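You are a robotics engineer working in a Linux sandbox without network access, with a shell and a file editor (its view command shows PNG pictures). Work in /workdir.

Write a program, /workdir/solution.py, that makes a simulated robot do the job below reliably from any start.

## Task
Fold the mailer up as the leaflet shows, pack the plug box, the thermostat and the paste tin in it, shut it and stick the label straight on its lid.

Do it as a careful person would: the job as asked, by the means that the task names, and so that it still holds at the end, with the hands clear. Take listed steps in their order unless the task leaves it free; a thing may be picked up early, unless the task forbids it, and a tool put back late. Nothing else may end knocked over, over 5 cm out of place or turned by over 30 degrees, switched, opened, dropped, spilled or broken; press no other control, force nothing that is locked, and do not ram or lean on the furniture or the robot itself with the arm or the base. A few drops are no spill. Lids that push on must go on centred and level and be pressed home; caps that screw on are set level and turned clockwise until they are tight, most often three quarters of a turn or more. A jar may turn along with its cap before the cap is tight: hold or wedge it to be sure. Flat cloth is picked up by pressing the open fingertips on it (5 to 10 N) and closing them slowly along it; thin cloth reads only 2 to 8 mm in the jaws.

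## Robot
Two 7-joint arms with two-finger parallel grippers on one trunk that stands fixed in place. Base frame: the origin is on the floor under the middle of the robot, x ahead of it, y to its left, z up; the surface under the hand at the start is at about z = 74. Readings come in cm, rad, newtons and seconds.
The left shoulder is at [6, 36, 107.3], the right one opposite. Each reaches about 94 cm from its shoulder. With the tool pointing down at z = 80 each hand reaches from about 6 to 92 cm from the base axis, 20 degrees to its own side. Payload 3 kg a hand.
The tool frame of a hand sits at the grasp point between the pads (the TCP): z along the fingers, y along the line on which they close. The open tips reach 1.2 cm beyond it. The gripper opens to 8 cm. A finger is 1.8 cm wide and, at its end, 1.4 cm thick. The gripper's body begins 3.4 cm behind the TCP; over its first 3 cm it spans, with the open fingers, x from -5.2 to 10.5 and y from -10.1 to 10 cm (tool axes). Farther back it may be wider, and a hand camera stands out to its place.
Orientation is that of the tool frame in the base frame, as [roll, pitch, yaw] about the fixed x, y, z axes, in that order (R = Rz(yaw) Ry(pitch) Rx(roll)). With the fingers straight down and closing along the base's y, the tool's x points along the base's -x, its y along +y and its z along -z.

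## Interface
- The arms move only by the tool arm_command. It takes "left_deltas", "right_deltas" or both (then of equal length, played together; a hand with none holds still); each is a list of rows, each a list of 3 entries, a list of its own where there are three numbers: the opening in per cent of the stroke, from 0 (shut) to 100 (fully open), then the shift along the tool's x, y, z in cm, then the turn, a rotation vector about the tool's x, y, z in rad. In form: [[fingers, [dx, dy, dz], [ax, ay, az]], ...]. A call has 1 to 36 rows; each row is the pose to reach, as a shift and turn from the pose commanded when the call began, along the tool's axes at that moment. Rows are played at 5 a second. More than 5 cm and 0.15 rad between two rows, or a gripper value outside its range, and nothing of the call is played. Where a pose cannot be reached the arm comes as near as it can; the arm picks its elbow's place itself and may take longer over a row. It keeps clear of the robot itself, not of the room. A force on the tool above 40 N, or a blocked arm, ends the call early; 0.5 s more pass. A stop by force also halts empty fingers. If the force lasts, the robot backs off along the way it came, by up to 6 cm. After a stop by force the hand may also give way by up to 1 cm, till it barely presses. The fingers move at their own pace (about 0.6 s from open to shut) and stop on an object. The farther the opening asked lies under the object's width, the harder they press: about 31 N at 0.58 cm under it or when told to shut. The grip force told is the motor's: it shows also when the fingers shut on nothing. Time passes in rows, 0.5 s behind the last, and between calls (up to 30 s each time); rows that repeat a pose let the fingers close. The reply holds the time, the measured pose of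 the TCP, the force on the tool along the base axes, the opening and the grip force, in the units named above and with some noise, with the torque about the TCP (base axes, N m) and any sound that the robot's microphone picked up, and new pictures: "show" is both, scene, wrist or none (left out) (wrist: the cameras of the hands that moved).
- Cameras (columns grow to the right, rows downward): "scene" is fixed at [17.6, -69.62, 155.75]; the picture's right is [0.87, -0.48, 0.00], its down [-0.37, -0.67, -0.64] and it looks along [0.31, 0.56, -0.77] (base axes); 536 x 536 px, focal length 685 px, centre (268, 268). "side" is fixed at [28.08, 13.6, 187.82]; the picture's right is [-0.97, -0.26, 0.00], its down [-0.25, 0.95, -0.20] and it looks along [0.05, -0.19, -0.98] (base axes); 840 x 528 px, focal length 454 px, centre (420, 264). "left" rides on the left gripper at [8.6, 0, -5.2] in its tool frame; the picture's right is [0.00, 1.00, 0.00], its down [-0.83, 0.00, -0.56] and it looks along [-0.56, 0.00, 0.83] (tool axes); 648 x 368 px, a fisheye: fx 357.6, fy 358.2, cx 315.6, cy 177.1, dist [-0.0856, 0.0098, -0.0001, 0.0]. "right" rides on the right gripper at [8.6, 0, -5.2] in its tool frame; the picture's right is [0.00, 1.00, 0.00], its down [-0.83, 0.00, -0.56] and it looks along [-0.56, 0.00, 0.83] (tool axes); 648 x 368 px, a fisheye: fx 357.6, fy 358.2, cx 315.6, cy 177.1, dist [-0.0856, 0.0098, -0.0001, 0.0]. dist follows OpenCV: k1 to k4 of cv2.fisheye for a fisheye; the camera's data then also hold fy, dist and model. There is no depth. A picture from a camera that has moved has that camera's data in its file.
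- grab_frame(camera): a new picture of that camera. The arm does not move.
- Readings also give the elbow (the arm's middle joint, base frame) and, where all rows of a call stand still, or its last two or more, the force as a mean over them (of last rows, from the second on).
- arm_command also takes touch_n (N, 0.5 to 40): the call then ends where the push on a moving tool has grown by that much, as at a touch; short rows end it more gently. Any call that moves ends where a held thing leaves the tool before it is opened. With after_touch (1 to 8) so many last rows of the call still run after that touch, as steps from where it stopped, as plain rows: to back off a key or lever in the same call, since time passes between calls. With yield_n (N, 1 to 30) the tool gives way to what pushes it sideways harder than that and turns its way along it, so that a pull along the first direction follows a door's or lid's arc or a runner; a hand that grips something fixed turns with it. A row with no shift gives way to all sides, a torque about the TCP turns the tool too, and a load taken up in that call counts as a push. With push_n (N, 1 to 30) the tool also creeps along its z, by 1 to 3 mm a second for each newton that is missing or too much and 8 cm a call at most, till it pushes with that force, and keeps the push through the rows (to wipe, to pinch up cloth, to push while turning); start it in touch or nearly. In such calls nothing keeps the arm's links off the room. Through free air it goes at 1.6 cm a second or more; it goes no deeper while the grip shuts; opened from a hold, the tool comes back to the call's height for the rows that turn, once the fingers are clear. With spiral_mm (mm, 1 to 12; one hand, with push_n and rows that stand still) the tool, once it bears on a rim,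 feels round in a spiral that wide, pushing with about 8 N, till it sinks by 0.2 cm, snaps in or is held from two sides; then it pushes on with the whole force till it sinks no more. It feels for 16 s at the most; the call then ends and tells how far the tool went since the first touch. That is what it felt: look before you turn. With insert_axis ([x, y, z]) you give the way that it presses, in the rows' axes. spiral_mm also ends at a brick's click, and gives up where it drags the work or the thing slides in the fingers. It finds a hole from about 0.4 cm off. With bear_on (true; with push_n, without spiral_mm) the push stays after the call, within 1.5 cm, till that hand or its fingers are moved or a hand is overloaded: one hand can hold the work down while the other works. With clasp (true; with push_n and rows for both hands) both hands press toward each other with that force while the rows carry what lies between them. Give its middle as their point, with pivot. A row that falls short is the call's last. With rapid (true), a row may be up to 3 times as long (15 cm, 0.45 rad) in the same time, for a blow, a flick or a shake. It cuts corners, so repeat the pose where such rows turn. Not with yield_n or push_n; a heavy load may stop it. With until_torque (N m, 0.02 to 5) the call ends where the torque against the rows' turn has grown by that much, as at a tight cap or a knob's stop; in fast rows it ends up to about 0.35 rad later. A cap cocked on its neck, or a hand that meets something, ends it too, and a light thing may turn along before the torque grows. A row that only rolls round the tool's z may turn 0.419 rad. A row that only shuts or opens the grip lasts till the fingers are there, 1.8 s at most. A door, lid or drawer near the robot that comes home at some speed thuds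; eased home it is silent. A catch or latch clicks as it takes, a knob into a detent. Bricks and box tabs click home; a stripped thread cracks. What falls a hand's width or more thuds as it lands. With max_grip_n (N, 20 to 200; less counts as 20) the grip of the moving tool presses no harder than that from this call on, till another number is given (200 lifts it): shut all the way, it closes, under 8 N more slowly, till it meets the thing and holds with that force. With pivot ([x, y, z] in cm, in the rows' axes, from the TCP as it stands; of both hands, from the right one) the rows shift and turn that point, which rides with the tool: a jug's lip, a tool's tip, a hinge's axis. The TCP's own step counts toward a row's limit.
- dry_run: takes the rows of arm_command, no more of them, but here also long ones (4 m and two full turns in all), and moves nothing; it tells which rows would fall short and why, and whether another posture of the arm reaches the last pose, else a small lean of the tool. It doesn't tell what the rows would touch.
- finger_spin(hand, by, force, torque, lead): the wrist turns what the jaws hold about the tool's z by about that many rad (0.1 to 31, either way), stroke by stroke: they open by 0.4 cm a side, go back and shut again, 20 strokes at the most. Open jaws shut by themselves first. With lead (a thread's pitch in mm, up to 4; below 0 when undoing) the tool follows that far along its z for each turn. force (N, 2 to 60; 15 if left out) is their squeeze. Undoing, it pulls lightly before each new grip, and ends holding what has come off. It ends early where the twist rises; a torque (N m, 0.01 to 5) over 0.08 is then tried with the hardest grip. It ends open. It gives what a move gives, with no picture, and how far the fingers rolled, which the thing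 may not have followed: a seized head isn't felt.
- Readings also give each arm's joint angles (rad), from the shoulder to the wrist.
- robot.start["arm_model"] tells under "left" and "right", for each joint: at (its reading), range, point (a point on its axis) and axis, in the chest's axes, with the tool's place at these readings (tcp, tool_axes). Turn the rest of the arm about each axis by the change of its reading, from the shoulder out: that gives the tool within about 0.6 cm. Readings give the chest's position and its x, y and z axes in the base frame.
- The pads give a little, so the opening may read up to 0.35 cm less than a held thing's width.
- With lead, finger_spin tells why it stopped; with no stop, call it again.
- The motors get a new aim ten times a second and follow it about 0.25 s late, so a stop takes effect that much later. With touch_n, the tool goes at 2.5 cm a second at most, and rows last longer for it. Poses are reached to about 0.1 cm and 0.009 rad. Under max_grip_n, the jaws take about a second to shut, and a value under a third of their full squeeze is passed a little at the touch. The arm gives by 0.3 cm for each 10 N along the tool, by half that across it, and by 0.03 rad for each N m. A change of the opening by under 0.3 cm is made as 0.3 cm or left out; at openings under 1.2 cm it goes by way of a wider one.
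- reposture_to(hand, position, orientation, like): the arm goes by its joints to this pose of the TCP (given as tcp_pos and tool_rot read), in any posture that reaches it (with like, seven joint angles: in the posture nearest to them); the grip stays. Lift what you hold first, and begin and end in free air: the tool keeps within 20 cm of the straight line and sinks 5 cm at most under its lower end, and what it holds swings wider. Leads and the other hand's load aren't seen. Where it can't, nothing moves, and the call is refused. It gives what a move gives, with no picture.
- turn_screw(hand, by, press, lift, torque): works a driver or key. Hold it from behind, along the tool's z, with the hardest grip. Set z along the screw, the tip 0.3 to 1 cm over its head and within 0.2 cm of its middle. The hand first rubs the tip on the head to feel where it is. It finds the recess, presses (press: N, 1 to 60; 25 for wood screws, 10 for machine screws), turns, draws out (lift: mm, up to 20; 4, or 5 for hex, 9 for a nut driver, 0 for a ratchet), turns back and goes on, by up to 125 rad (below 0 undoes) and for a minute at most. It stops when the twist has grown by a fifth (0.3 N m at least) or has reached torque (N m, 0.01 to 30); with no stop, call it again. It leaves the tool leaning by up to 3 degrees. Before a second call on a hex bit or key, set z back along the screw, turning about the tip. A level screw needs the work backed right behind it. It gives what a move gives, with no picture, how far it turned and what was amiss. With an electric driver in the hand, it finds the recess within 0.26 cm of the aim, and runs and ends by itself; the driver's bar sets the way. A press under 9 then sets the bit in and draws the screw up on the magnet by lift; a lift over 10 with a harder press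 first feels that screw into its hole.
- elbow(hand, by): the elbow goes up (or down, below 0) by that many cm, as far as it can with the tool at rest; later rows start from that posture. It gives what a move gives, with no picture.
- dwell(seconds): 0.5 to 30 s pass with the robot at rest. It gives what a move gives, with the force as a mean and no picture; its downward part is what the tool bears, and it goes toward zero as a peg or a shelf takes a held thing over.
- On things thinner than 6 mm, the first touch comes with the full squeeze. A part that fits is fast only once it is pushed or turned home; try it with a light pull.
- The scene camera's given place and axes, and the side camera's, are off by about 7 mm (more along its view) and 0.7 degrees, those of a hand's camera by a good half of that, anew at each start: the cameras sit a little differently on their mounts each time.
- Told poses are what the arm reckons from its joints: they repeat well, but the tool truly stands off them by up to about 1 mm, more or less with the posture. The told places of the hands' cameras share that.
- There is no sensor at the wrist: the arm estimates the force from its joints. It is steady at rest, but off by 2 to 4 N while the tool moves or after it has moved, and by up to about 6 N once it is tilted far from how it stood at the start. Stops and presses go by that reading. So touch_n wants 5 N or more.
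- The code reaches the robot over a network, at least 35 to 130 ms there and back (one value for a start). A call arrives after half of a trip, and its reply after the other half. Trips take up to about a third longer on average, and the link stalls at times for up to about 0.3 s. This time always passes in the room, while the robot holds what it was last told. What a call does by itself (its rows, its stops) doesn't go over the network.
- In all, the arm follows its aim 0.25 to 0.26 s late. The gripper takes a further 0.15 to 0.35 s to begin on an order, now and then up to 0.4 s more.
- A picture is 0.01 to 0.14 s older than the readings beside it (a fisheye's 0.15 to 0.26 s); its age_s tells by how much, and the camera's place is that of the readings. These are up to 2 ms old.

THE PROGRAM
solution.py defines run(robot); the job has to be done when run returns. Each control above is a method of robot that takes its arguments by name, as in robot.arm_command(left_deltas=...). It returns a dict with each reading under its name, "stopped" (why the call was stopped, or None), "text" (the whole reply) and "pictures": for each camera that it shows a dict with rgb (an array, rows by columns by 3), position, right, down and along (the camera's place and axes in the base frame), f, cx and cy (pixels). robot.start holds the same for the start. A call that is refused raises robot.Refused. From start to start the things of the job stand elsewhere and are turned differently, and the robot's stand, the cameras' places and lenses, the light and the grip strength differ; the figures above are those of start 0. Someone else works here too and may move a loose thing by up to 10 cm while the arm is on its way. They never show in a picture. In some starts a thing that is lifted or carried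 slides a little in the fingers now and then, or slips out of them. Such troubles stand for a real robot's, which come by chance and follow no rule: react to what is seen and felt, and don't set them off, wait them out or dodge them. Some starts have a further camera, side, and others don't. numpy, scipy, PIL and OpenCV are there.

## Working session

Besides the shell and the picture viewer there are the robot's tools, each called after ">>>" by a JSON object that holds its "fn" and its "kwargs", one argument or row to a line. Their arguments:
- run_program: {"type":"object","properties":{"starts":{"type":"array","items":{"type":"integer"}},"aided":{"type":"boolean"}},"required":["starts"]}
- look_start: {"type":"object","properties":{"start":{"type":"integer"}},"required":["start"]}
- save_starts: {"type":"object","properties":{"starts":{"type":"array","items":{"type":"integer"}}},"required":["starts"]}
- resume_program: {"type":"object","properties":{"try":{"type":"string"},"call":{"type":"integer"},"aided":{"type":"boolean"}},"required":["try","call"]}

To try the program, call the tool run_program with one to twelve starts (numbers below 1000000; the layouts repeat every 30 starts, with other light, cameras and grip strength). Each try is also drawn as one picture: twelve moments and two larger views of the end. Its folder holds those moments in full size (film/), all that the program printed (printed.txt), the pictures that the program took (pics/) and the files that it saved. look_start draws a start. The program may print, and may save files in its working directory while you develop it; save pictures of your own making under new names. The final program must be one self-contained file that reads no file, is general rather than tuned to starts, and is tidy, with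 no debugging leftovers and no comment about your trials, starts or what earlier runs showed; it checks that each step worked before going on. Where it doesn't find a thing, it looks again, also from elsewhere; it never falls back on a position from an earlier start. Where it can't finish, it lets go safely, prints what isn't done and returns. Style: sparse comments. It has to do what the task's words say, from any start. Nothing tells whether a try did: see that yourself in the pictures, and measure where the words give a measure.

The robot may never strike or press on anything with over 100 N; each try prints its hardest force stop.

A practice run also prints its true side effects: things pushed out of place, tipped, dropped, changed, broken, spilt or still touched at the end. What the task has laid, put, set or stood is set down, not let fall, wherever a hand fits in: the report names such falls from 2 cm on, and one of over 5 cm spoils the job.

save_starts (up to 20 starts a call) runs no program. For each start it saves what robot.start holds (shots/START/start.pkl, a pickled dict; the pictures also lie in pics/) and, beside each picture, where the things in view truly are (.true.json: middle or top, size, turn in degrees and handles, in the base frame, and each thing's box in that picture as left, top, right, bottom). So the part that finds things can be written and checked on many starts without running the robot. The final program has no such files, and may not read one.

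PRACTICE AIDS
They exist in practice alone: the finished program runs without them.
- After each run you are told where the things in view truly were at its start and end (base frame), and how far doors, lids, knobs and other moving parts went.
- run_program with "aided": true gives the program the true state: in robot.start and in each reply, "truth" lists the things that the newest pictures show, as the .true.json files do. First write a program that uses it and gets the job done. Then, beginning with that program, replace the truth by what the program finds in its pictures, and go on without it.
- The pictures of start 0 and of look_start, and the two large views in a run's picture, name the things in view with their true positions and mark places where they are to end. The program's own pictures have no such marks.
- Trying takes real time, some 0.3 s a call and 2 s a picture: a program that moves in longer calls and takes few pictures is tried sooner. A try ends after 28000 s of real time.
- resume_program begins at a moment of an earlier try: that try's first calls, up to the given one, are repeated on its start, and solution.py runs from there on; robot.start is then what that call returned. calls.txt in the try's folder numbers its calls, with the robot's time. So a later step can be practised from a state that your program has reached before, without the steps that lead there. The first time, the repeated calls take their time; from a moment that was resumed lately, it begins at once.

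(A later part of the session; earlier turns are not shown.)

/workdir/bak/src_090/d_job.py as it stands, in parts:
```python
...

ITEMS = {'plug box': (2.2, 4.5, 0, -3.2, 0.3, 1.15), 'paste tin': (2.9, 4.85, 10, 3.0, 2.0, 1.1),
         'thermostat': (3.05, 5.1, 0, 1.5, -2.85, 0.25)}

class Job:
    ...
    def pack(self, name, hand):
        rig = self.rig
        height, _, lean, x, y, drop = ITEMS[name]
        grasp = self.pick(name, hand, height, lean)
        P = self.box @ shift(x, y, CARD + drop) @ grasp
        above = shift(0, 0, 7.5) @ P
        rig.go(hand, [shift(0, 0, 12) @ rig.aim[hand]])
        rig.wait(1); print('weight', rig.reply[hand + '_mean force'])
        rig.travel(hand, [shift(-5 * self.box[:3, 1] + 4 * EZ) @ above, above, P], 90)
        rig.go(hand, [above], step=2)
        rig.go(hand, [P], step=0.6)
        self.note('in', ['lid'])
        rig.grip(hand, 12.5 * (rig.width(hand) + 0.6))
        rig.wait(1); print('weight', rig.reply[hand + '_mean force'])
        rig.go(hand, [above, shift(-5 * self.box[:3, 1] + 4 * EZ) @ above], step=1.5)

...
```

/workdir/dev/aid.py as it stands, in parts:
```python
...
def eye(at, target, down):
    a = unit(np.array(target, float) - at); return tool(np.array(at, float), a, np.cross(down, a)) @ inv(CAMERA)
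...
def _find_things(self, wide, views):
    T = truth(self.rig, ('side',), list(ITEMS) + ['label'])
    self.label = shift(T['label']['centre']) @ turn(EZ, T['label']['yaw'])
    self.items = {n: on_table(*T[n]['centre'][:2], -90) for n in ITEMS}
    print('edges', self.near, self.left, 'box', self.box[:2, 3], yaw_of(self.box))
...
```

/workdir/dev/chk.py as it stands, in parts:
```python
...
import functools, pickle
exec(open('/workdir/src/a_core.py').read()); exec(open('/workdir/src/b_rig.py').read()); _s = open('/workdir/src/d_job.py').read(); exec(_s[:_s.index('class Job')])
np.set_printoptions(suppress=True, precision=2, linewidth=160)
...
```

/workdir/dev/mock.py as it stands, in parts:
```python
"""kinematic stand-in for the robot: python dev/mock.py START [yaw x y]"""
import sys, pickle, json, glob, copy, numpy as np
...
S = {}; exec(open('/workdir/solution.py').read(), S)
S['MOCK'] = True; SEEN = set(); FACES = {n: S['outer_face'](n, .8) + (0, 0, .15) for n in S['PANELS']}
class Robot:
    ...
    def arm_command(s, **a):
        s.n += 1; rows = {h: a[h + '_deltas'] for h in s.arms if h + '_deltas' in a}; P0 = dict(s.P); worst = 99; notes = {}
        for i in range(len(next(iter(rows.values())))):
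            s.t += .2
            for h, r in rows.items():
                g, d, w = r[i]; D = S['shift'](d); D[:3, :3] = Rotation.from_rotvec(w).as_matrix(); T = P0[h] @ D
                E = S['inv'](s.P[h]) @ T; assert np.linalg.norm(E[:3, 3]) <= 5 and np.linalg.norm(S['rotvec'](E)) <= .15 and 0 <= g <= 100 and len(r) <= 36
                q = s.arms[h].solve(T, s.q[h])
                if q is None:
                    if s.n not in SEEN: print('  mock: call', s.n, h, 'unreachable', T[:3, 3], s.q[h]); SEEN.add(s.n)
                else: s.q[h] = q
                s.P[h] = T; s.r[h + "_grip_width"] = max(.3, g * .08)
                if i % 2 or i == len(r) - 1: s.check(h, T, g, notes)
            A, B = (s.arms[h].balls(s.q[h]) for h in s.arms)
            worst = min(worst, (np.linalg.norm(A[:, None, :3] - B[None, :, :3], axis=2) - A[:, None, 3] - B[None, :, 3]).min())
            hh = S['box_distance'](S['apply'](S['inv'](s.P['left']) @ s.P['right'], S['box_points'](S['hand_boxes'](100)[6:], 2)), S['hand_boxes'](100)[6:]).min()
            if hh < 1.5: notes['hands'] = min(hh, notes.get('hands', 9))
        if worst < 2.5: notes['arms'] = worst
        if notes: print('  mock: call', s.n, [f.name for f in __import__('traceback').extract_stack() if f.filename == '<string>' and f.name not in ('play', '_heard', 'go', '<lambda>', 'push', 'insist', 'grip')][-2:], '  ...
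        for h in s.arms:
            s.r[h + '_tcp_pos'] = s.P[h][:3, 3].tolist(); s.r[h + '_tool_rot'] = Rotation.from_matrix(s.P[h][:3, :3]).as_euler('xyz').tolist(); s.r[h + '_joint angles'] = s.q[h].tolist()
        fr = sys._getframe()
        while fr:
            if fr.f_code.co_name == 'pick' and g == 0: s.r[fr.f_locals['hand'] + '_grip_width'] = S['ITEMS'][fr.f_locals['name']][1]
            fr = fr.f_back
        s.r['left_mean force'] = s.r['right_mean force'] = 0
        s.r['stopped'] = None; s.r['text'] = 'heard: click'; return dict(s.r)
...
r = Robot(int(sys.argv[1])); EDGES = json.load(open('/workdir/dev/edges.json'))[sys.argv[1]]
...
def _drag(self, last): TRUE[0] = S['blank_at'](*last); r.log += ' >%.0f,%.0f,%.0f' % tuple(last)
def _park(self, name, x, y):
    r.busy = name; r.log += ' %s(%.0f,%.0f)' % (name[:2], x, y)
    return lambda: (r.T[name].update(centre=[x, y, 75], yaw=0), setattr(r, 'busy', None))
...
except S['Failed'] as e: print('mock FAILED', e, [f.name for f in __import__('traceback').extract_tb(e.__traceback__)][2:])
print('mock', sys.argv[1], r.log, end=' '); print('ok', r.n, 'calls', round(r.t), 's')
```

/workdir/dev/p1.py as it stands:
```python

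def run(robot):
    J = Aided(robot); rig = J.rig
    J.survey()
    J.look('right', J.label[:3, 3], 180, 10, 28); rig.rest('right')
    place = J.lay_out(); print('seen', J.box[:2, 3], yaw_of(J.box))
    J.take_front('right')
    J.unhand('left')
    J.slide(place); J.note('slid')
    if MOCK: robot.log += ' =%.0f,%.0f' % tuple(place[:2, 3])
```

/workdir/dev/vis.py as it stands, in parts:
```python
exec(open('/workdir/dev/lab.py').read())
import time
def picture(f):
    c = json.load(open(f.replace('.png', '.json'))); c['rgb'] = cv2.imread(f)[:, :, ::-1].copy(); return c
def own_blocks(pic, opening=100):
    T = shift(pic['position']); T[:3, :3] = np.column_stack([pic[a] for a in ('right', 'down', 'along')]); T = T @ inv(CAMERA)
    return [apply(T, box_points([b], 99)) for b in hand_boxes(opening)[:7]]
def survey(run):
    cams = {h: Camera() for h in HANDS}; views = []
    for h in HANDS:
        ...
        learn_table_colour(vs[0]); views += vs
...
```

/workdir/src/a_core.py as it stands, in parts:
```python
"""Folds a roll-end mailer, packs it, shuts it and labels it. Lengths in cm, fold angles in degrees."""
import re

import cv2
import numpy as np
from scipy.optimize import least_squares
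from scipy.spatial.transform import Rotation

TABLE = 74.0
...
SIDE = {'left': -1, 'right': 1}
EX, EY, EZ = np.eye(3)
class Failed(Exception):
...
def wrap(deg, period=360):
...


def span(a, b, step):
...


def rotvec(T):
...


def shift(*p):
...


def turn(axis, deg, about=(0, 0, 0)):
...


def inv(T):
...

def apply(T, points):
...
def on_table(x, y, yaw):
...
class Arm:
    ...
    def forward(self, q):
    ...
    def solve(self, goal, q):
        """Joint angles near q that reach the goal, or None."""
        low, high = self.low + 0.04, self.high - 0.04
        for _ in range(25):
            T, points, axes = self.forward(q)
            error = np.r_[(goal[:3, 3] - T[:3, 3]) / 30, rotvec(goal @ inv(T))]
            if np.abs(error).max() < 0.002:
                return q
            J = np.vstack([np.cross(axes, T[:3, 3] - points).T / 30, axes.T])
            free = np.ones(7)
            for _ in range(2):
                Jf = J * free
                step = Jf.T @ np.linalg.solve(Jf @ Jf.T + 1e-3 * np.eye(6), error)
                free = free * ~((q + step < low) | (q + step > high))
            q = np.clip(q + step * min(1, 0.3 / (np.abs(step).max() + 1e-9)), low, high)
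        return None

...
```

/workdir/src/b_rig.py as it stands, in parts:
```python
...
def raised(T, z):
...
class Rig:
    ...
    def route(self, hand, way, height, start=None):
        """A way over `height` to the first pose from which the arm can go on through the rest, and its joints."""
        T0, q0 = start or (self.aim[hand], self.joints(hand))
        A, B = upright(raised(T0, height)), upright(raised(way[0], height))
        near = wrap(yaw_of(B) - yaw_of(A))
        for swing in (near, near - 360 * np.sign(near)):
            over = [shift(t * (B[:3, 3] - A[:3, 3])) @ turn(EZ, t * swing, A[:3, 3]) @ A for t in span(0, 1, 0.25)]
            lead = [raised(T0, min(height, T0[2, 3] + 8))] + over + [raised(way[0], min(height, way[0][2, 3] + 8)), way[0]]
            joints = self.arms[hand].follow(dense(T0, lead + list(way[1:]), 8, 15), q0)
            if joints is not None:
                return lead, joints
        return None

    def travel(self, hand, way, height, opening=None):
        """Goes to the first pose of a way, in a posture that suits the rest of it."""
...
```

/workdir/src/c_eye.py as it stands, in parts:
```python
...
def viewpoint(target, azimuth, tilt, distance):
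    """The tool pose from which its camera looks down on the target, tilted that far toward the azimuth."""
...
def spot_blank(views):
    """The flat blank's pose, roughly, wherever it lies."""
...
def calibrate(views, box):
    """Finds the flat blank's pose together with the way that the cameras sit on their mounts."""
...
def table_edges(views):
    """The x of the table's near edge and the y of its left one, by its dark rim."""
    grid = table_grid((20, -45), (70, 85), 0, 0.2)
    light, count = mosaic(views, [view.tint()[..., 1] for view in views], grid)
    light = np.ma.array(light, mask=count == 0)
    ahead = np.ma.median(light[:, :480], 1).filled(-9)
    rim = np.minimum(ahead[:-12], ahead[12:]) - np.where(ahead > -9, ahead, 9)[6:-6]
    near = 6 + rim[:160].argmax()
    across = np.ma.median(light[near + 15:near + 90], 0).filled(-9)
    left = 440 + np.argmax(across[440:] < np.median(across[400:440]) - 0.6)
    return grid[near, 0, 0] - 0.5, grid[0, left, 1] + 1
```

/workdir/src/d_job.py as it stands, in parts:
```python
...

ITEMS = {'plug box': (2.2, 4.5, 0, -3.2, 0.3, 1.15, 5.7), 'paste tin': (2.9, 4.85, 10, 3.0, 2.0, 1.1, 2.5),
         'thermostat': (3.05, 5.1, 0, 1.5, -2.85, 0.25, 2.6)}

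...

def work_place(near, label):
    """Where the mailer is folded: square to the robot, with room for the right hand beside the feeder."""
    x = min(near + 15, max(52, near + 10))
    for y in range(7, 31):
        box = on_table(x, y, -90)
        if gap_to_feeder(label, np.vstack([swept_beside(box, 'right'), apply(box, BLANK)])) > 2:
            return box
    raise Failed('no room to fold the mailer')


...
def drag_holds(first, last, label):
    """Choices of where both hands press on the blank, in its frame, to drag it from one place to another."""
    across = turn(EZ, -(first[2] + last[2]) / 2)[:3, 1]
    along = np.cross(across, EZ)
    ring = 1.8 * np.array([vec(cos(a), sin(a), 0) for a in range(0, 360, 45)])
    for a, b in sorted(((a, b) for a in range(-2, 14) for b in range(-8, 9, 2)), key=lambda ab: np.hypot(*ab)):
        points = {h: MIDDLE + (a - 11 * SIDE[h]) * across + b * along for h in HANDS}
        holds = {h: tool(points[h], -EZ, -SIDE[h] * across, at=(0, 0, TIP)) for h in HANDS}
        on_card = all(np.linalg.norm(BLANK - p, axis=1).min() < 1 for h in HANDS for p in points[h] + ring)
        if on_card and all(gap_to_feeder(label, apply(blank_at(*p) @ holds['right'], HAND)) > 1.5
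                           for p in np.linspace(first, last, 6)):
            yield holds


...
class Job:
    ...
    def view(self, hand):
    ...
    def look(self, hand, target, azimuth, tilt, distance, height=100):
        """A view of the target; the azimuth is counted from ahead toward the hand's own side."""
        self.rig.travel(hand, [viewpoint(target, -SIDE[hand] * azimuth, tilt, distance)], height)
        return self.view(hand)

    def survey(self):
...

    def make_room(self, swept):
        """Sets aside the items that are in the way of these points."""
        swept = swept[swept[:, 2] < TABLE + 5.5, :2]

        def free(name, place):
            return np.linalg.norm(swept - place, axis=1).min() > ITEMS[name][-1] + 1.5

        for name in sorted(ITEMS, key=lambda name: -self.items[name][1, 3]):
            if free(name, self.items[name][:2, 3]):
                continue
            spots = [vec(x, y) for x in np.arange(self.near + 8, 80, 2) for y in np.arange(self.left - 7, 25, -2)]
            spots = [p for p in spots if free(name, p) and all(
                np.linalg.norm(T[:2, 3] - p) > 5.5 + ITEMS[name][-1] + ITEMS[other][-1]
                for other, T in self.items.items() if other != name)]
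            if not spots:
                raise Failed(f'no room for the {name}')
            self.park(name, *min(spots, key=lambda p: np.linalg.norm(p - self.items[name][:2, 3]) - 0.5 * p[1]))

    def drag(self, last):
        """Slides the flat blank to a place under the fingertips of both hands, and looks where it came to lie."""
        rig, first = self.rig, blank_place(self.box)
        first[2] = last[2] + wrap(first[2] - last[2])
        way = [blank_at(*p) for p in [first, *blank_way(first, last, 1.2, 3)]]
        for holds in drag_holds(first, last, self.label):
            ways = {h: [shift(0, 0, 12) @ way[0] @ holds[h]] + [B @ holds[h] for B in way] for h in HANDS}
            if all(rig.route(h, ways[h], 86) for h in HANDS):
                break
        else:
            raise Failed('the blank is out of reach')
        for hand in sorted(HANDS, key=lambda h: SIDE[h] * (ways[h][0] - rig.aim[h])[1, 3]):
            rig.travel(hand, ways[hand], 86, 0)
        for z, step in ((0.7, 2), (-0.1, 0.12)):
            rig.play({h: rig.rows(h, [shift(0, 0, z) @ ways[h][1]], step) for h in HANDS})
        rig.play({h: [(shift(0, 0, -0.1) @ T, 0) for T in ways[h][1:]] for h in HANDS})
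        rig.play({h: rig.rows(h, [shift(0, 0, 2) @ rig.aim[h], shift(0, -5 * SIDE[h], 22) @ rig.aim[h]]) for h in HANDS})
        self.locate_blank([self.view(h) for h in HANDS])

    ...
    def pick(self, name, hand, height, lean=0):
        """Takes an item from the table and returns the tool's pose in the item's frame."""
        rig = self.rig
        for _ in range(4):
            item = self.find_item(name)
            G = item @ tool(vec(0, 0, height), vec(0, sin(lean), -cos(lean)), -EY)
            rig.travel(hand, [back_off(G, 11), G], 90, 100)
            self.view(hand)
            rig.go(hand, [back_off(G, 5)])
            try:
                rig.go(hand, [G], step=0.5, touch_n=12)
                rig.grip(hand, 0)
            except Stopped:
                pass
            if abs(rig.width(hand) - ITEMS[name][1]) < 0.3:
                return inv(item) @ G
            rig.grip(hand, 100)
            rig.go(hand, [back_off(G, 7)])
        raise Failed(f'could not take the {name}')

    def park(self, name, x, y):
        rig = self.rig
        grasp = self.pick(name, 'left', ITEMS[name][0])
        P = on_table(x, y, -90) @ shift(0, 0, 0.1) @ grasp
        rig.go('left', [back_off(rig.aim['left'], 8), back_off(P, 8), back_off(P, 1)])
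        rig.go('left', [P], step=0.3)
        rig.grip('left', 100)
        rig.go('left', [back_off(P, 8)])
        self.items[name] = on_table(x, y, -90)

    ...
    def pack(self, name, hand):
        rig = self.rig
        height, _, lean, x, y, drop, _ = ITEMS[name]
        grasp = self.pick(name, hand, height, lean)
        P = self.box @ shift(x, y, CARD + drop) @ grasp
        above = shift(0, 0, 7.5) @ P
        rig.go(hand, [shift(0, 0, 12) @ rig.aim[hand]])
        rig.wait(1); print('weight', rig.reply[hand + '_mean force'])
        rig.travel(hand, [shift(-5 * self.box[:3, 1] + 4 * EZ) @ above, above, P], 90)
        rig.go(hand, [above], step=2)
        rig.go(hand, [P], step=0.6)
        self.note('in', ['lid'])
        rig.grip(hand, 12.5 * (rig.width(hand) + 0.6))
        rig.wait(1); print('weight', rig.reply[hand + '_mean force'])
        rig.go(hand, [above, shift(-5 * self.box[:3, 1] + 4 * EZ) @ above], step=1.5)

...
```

```bash
cd /workdir; python - <<'E'
s=open('src/a_core.py').read()
s=s.replace('''        """Joint angles near q that reach the goal, or None."""
        low, high = self.low + 0.04, self.high - 0.04
        for _ in range(25):
            T, points, axes = self.forward(q)
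            error = np.r_[(goal[:3, 3] - T[:3, 3]) / 30, rotvec(goal @ inv(T))]
            if np.abs(error).max() < 0.002:
                return q
''','''        """Joint angles near q that reach the goal, or None. Like the robot, it favours a high elbow."""
        low, high = self.low + 0.04, self.high - 0.04
        for k in range(25):
            T, points, axes = self.forward(q)
            error = np.r_[(goal[:3, 3] - T[:3, 3]) / 30, rotvec(goal @ inv(T))]
            if k and np.abs(error).max() < 0.002:
                return q
            ease = np.eye(7)[2] * np.clip(-0.3 * q[2], -0.1, 0.1) * (k == 0)
''').replace("step = Jf.T @ np.linalg.solve(Jf @ Jf.T + 1e-3 * np.eye(6), error)","step = ease + Jf.T @ np.linalg.solve(Jf @ Jf.T + 1e-3 * np.eye(6), error - J @ ease)")
open('src/a_core.py','w').write(s)

s=open('src/d_job.py').read()
s=s.replace("(a - 11 * SIDE[h])","(a - 12.2 * SIDE[h])")
s=s.replace("""        self.rig.travel(hand, [viewpoint(target, -SIDE[hand] * azimuth, tilt, distance)], height)
        return self.view(hand)
""","""        for aim in ((azimuth, tilt), ((azimuth + 180) / 2, tilt + 10), (180, 34)):
            pose = viewpoint(target, -SIDE[hand] * aim[0], aim[1], distance)
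            if self.rig.route(hand, [pose], height):
                break
        self.rig.travel(hand, [pose], height)
        return self.view(hand)
""")
a=s.index("    def make_room("); b=s.index("    def drag(")
s=s[:a]+'''    def item_gap(self, name, place):
        """The room that is left between an item at this place, with the fingers beside it, and the other items."""
        gaps = [99]
        for other, T in self.items.items():
            if other != name:
                for A, B in ((footprint(name, place, True), footprint(other, T)),
                             (footprint(name, place), footprint(other, T, other == 'plug box'))):
                    gaps.append((np.linalg.norm(A[:, None, :2] - B[:, :2], axis=2) - A[:, 2:] - B[:, 2]).min())
        return min(gaps)

    def make_room(self, swept):
        """Sets aside the items that are in the way of these points."""
        swept = cKDTree(swept[swept[:, 2] < TABLE + 5.5, :2])
        spots = [on_table(x, y, -90) for x in np.arange(self.near + 7, 83) for y in np.arange(self.left - 5, 25, -1)
                 if np.hypot(x - 6, y - 36) < 76]

        def clear(name, place):
            circles = footprint(name, place)
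            return (swept.query(circles[:, :2])[0] - circles[:, 2]).min()

        for _ in range(6):
            due = [name for name in ITEMS if clear(name, self.items[name]) < 1.5]
            if self.item_gap('plug box', self.items['plug box']) < 0.3:
                due = sorted(list(ITEMS)[1:], key=lambda name: np.linalg.norm((self.items[name] - self.items['plug box'])[:2, 3]))
            if not due:
                return
            name, here = due[0], self.items[due[0]][:2, 3]
            for place in sorted(spots, key=lambda T: np.linalg.norm(T[:2, 3] - here) - 1.2 * T[1, 3]):
                if clear(name, place) > 2.5 and self.item_gap(name, place) > 1:
                    self.park(name, place)
                    break
            else:
                raise Failed(f'no room for the {name}')

'''+s[b:]
s=s.replace('''def work_place(''','''def footprint(name, place, fingers=False):
    """Circles (x, y, r) that cover an item and, if asked, the open fingers beside it."""
    circles = [(0, y, 2.6) for y in ((-3.2, 0, 3.2) if name == 'plug box' else (0,))] + [(x, 0, 1.2) for x in (-4.8, 4.8)] * fingers
    return np.array([(*apply(place, (x, y, 0))[:2], r) for x, y, r in circles])


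def work_place(''')
s=s.replace("def park(self, name, x, y):","def park(self, name, place):").replace("P = on_table(x, y, -90) @ shift(0, 0, 0.1) @ grasp","P = place @ shift(0, 0, 0.1) @ grasp").replace("self.items[name] = on_table(x, y, -90)","self.items[name] = place")
s=s.replace("""1.15, 5.7), 'paste tin': (2.9, 4.85, 10, 3.0, 2.0, 1.1, 2.5),
         'thermostat': (3.05, 5.1, 0, 1.5, -2.85, 0.25, 2.6)}""","""1.15), 'paste tin': (2.9, 4.85, 10, 3.0, 2.0, 1.1),
         'thermostat': (3.05, 5.1, 0, 1.5, -2.85, 0.25)}""").replace("drop, _ = ITEMS","drop = ITEMS")
s=s.replace("""            item = self.find_item(name)
""","""            item = self.find_item(name)
            if name != 'plug box':
                item = max((item @ turn(EZ, a) for a in (0, -30, 30, -60, 60, -90)), key=lambda T: min(1, self.item_gap(name, T)))
""")
open('src/d_job.py','w').write(s)
s=open('src/a_core.py').read().replace("from scipy.optimize import least_squares\n","from scipy.spatial import cKDTree\n"); open('src/a_core.py','w').write(s)
s=open('dev/aid.py').read().replace("self.items = {n: on_table(*T[n]['centre'][:2], -90) for n in ITEMS}","self.items = {n: on_table(*T[n]['centre'][:2], wrap(T[n]['yaw'], 180) - 90 if n == 'plug box' else -90) for n in ITEMS}"); open('dev/aid.py','w').write(s)
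s=open('dev/mock.py').read()
s=s.replace("def _park(self, name, x, y):\n","def _park(self, name, place):\n    x, y = place[:2, 3]\n")
s=s.replace("""        if notes: print('  mock: call', s.n, [f.name for f in __import__('traceback').extract_stack() if f.filename == '<string>' and f.name not in ('play', '_heard', 'go', '<lambda>', 'push', 'insist', 'grip')][-2:], ' '.join('%s %.1f' % kv for kv in notes.items()))
""","""        where = '/'.join([f.name for f in __import__('traceback').extract_stack() if f.filename == '<string>' and f.name not in ('play', '_heard', 'go', '<lambda>', 'push', 'insist', 'grip', 'travel')][-2:])
        for k, v in notes.items():
            if v < {'arms': float(__import__('os').environ.get('ARMS', 0)), 'tips': .2}.get(k.split(':')[-1], 9): d = NOTES.setdefault(where, {}); d[k] = min(v, d.get(k, 9))
""").replace("SEEN = set();","SEEN = set(); NOTES = {};").replace("if s.n not in SEEN: print('  mock: call', s.n, h, 'unreachable', T[:3, 3], s.q[h]); SEEN.add(s.n)","notes[h[0] + ':UNREACH'] = 0")
s=s.replace("print('ok', r.n, 'calls', round(r.t), 's')","print(r.n, 'c', *['| %s: %s' % (w, ' '.join('%s %.1f' % kv for kv in d.items())) for w, d in NOTES.items()])")
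open('dev/mock.py','w').write(s)
E
cat > all <<'E'
#!/bin/bash
# all PART [starts]: mock on many layouts
cd /workdir; ./mk $1; shift; L=${@:-$(seq 0 29)}
echo $L | tr ' ' '\n' | xargs -P2 -I{} sh -c 'OMP_NUM_THREADS=1 python dev/mock.py {} > /tmp/m{}.txt 2>&1'; for n in $L; do grep -E '^mock|Error|File' /tmp/m$n.txt | cut -c6-${W:-400}; done
E
chmod +x all; time ./all p1
```

```text
0  pl(37,55) pa(62,55) th(54,55) >46,3,-9 >46,8,-49 >46,12,-90 =45,12 73 c
1  pl(43,55) pa(65,55) th(58,55) >51,10,-90 =50,10 61 c
2  pl(47,65) pa(57,65) th(64,65) >55,15,41 >53,18,-2 >52,20,-46 >51,23,-90 =50,23 79 c
3  pl(54,60) pa(42,60) th(64,60) >50,10,-24 >48,14,-57 >46,17,-90 =45,17 73 c
4  pl(45,55) th(64,55) >46,7,-90 =45,7 53 c
5  pl(66,60) pa(76,60) >64,14,-63 >61,21,-90 =55,21 59 c
6  pl(51,50) pa(71,50) th(61,50) >56,7,-90 =52,7 61 c
7  pl(62,50) pa(76,50) th(70,46) >51,14,-90 =50,14 61 c
8  pl(43,55) pa(62,55) th(53,55) >51,7,-90 =50,7 61 c
9  pl(51,65) pa(61,65) >56,13,-90 =52,13 53 c
10  pl(47,70) >51,17,-90 =50,17 44 c
11  pl(54,55) th(64,55) >57,8,127 >56,8,163 >56,8,198 >56,8,234 >56,8,270 =52,8 76 c
12  pl(51,60) pa(61,60) th(68,60) >59,13,-117 >56,18,-90 =52,18 67 c
13  pa(52,65) th(63,65) >56,13,-90 =52,13 53 c
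14  pl(45,65) pa(67,65) th(55,65) >51,22,-90 =50,22 60 c | park/pick: l:thermostat 0.4
15  pl(48,50) pa(58,50) >51,7,-90 =50,7 52 c
16  pl(52,65) pa(62,65) th(75,65) >56,16,-90 =52,16 60 c
17  pl(61,65) th(71,65) >52,27,114 >51,27,153 >51,27,192 >51,27,231 >51,27,270 =50,27 76 c
18  pl(45,55) pa(55,55) >51,5,167 >51,6,202 >51,6,236 >51,7,270 =50,7 71 c
19  pl(48,55) th(38,55) >46,7,-90 =45,7 53 c
20  pl(56,55) pa(66,55) th(42,55) >51,9,-90 =50,9 61 c
21  pl(53,50) pa(63,50) th(70,50) >46,9,-90 =45,9 61 c
FAILED the right arm cannot reach there ['rest', 'travel']
22  14 c
23  pl(47,60) pa(57,60) th(64,60) >61,8,-119 >56,14,-90 =52,14 67 c
24  pl(44,50) th(56,50) >46,7,-90 =45,7 53 c
25  pl(51,55) pa(61,55) th(60,45) >57,7,109 >56,7,149 >56,7,190 >56,7,230 >56,7,270 =52,7 84 c
26  pl(50,65) th(42,61) >55,14,-47 >51,20,-90 =50,20 59 c
27  pl(53,55) th(43,55) >53,1,-114 >51,8,-90 =50,8 59 c
28  pl(48,70) >52,18,30 >52,18,-10 >51,18,-50 >51,18,-90 =50,18 63 c
29  pl(49,70) pa(65,70) th(59,68) >56,23,-90 =52,23 61 c
real	0m45.382s
user	1m27.158s
sys	0m1.119s
```

```bash
cd /workdir; python - <<'E'
s=open('src/b_rig.py').read()
s=s.replace("""        for swing in (near, near - 360 * np.sign(near)):
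            over = [shift(t * (B[:3, 3] - A[:3, 3])) @ turn(EZ, t * swing, A[:3, 3]) @ A for t in span(0, 1, 0.25)]
""","""        for cut, swing in product((0, 0.25), (near, near - 360 * np.sign(near))):
            over = [shift(t * (B[:3, 3] - A[:3, 3])) @ turn(EZ, t * swing, A[:3, 3]) @ A for t in span(cut, 1 - cut, 0.25)]
""")
open('src/b_rig.py','w').write(s)
s=open('src/a_core.py').read().replace("import re\n","import re\nfrom itertools import product\n"); open('src/a_core.py','w').write(s)
s=open('src/c_eye.py').read()
s=s.replace("""    left = 440 + np.argmax(across[440:] < np.median(across[400:440]) - 0.6)
    return grid[near, 0, 0] - 0.5, grid[0, left, 1] + 1
""","""    left = 440 + np.argmax(across[440:] < across[430:-10] - 0.4)
    return grid[near, 0, 0] - 0.5, grid[0, left, 1] + 0.8
""")
open('src/c_eye.py','w').write(s)
E
python - <<'E'
exec(open('/workdir/dev/vis.py').read())
for n in (0,2,3,5,6,13,18,22):
    cams,views=survey(f'runs/090_start{n}'); B,sc=spot_blank(views); B,sh=calibrate(views,B); print(n,np.array(table_edges([views[0],views[3]])),end=' ')
E
./all p1 22 0
```

```text
0 [29.9 59.8] 2 [35.1 69.8] 3 [30.1 65.2] 5 [44.9 64.8] 6 [40.3 54.8] 13 [40.3 70. ] 18 [35.1 59.8] 22 [40.1 60.2] FAILED the right arm cannot reach there ['rest', 'travel']
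22  14 c
0  pl(37,55) pa(62,55) th(54,55) >46,3,-9 >46,8,-49 >46,12,-90 =45,12 73 c
```

```bash
cd /workdir; python - <<'E'
s=open('src/b_rig.py').read()
s=s.replace("""            lead = [raised(T0, min(height, T0[2, 3] + 8))] + over + [raised(way[0], min(height, way[0][2, 3] + 8)), way[0]]
""","""            ends = [raised(T, min(height, T[2, 3] + 8, TABLE + 18 if cut else height)) for T in (T0, way[0])]
            lead = ends[:1] + over + ends[1:] + way[:1]
""")
open('src/b_rig.py','w').write(s)
E
sed -i "s/180, 10, 28/180, 25, 28/" dev/p1.py; ./all p1 22 5 17 21
```

```text
22  pl(47,55) pa(70,55) th(57,55) >56,9,-90 =52,9 61 c
5  pl(66,60) pa(76,60) >64,14,-63 >61,21,-90 =55,21 59 c
17  pl(61,65) th(71,65) >52,27,114 >51,27,153 >51,27,192 >51,27,231 >51,27,270 =50,27 76 c
21  pl(53,50) pa(63,50) th(70,50) >46,9,-90 =45,9 61 c
```

```bash
cd /workdir && ls && wc -l src/* dev/*.py && cat mk all
```

```text
all
bak
dev
log.pkl
mk
pics
runs
shots
solution.py
src
start0
   267 src/a_core.py
   174 src/b_rig.py
   245 src/c_eye.py
   660 src/d_job.py
    69 dev/aid.py
    99 dev/base.py
    61 dev/chk.py
    17 dev/e1.py
    32 dev/e2.py
    23 dev/e3.py
    29 dev/e4.py
    41 dev/e5.py
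    33 dev/e6.py
    32 dev/e7.py
    35 dev/e8.py
    41 dev/e9.py
    41 dev/f1.py
    27 dev/f2.py
    25 dev/f3.py
    22 dev/f4.py
    17 dev/f5.py
    23 dev/g1.py
    12 dev/g2.py
     4 dev/g3.py
    13 dev/g4.py
    18 dev/g5.py
    21 dev/g6.py
    12 dev/gap.py
    26 dev/geo.py
    10 dev/h1.py
     6 dev/h10.py
    11 dev/h2.py
    11 dev/h3.py
    10 dev/h4.py
     8 dev/h5.py
    10 dev/h6.py
    17 dev/h7.py
    13 dev/h8.py
    10 dev/h9.py
    25 dev/l1.py
    46 dev/l2.py
    44 dev/l3.py
     8 dev/lab.py
    24 dev/layouts.py
    21 dev/m1.py
    96 dev/mock.py
    16 dev/outl.py
    10 dev/p1.py
    12 dev/s1.py
    10 dev/s2.py
    18 dev/s3.py
     5 dev/s4.py
    10 dev/sheet.py
    64 dev/srch.py
     5 dev/t1.py
    14 dev/t2.py
    16 dev/t3.py
    17 dev/v1.py
    19 dev/vis.py
  2705 total
#!/bin/bash
# mk part [mock args]: builds solution.py from src + dev/aid.py + dev/part.py
cd /workdir; p=$1; shift; cat src/[a-y]_*.py dev/aid.py dev/$p.py > solution.py; [ $# -gt 0 ] && python dev/mock.py "$@" | grep -i mock; true
#!/bin/bash
# all PART [starts]: mock on many layouts
cd /workdir; ./mk $1; shift; L=${@:-$(seq 0 29)}
echo $L | tr ' ' '\n' | xargs -P2 -I{} sh -c 'OMP_NUM_THREADS=1 python dev/mock.py {} > /tmp/m{}.txt 2>&1'; for n in $L; do grep -E '^mock|Error|File' /tmp/m$n.txt | cut -c6-${W:-400}; done
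```

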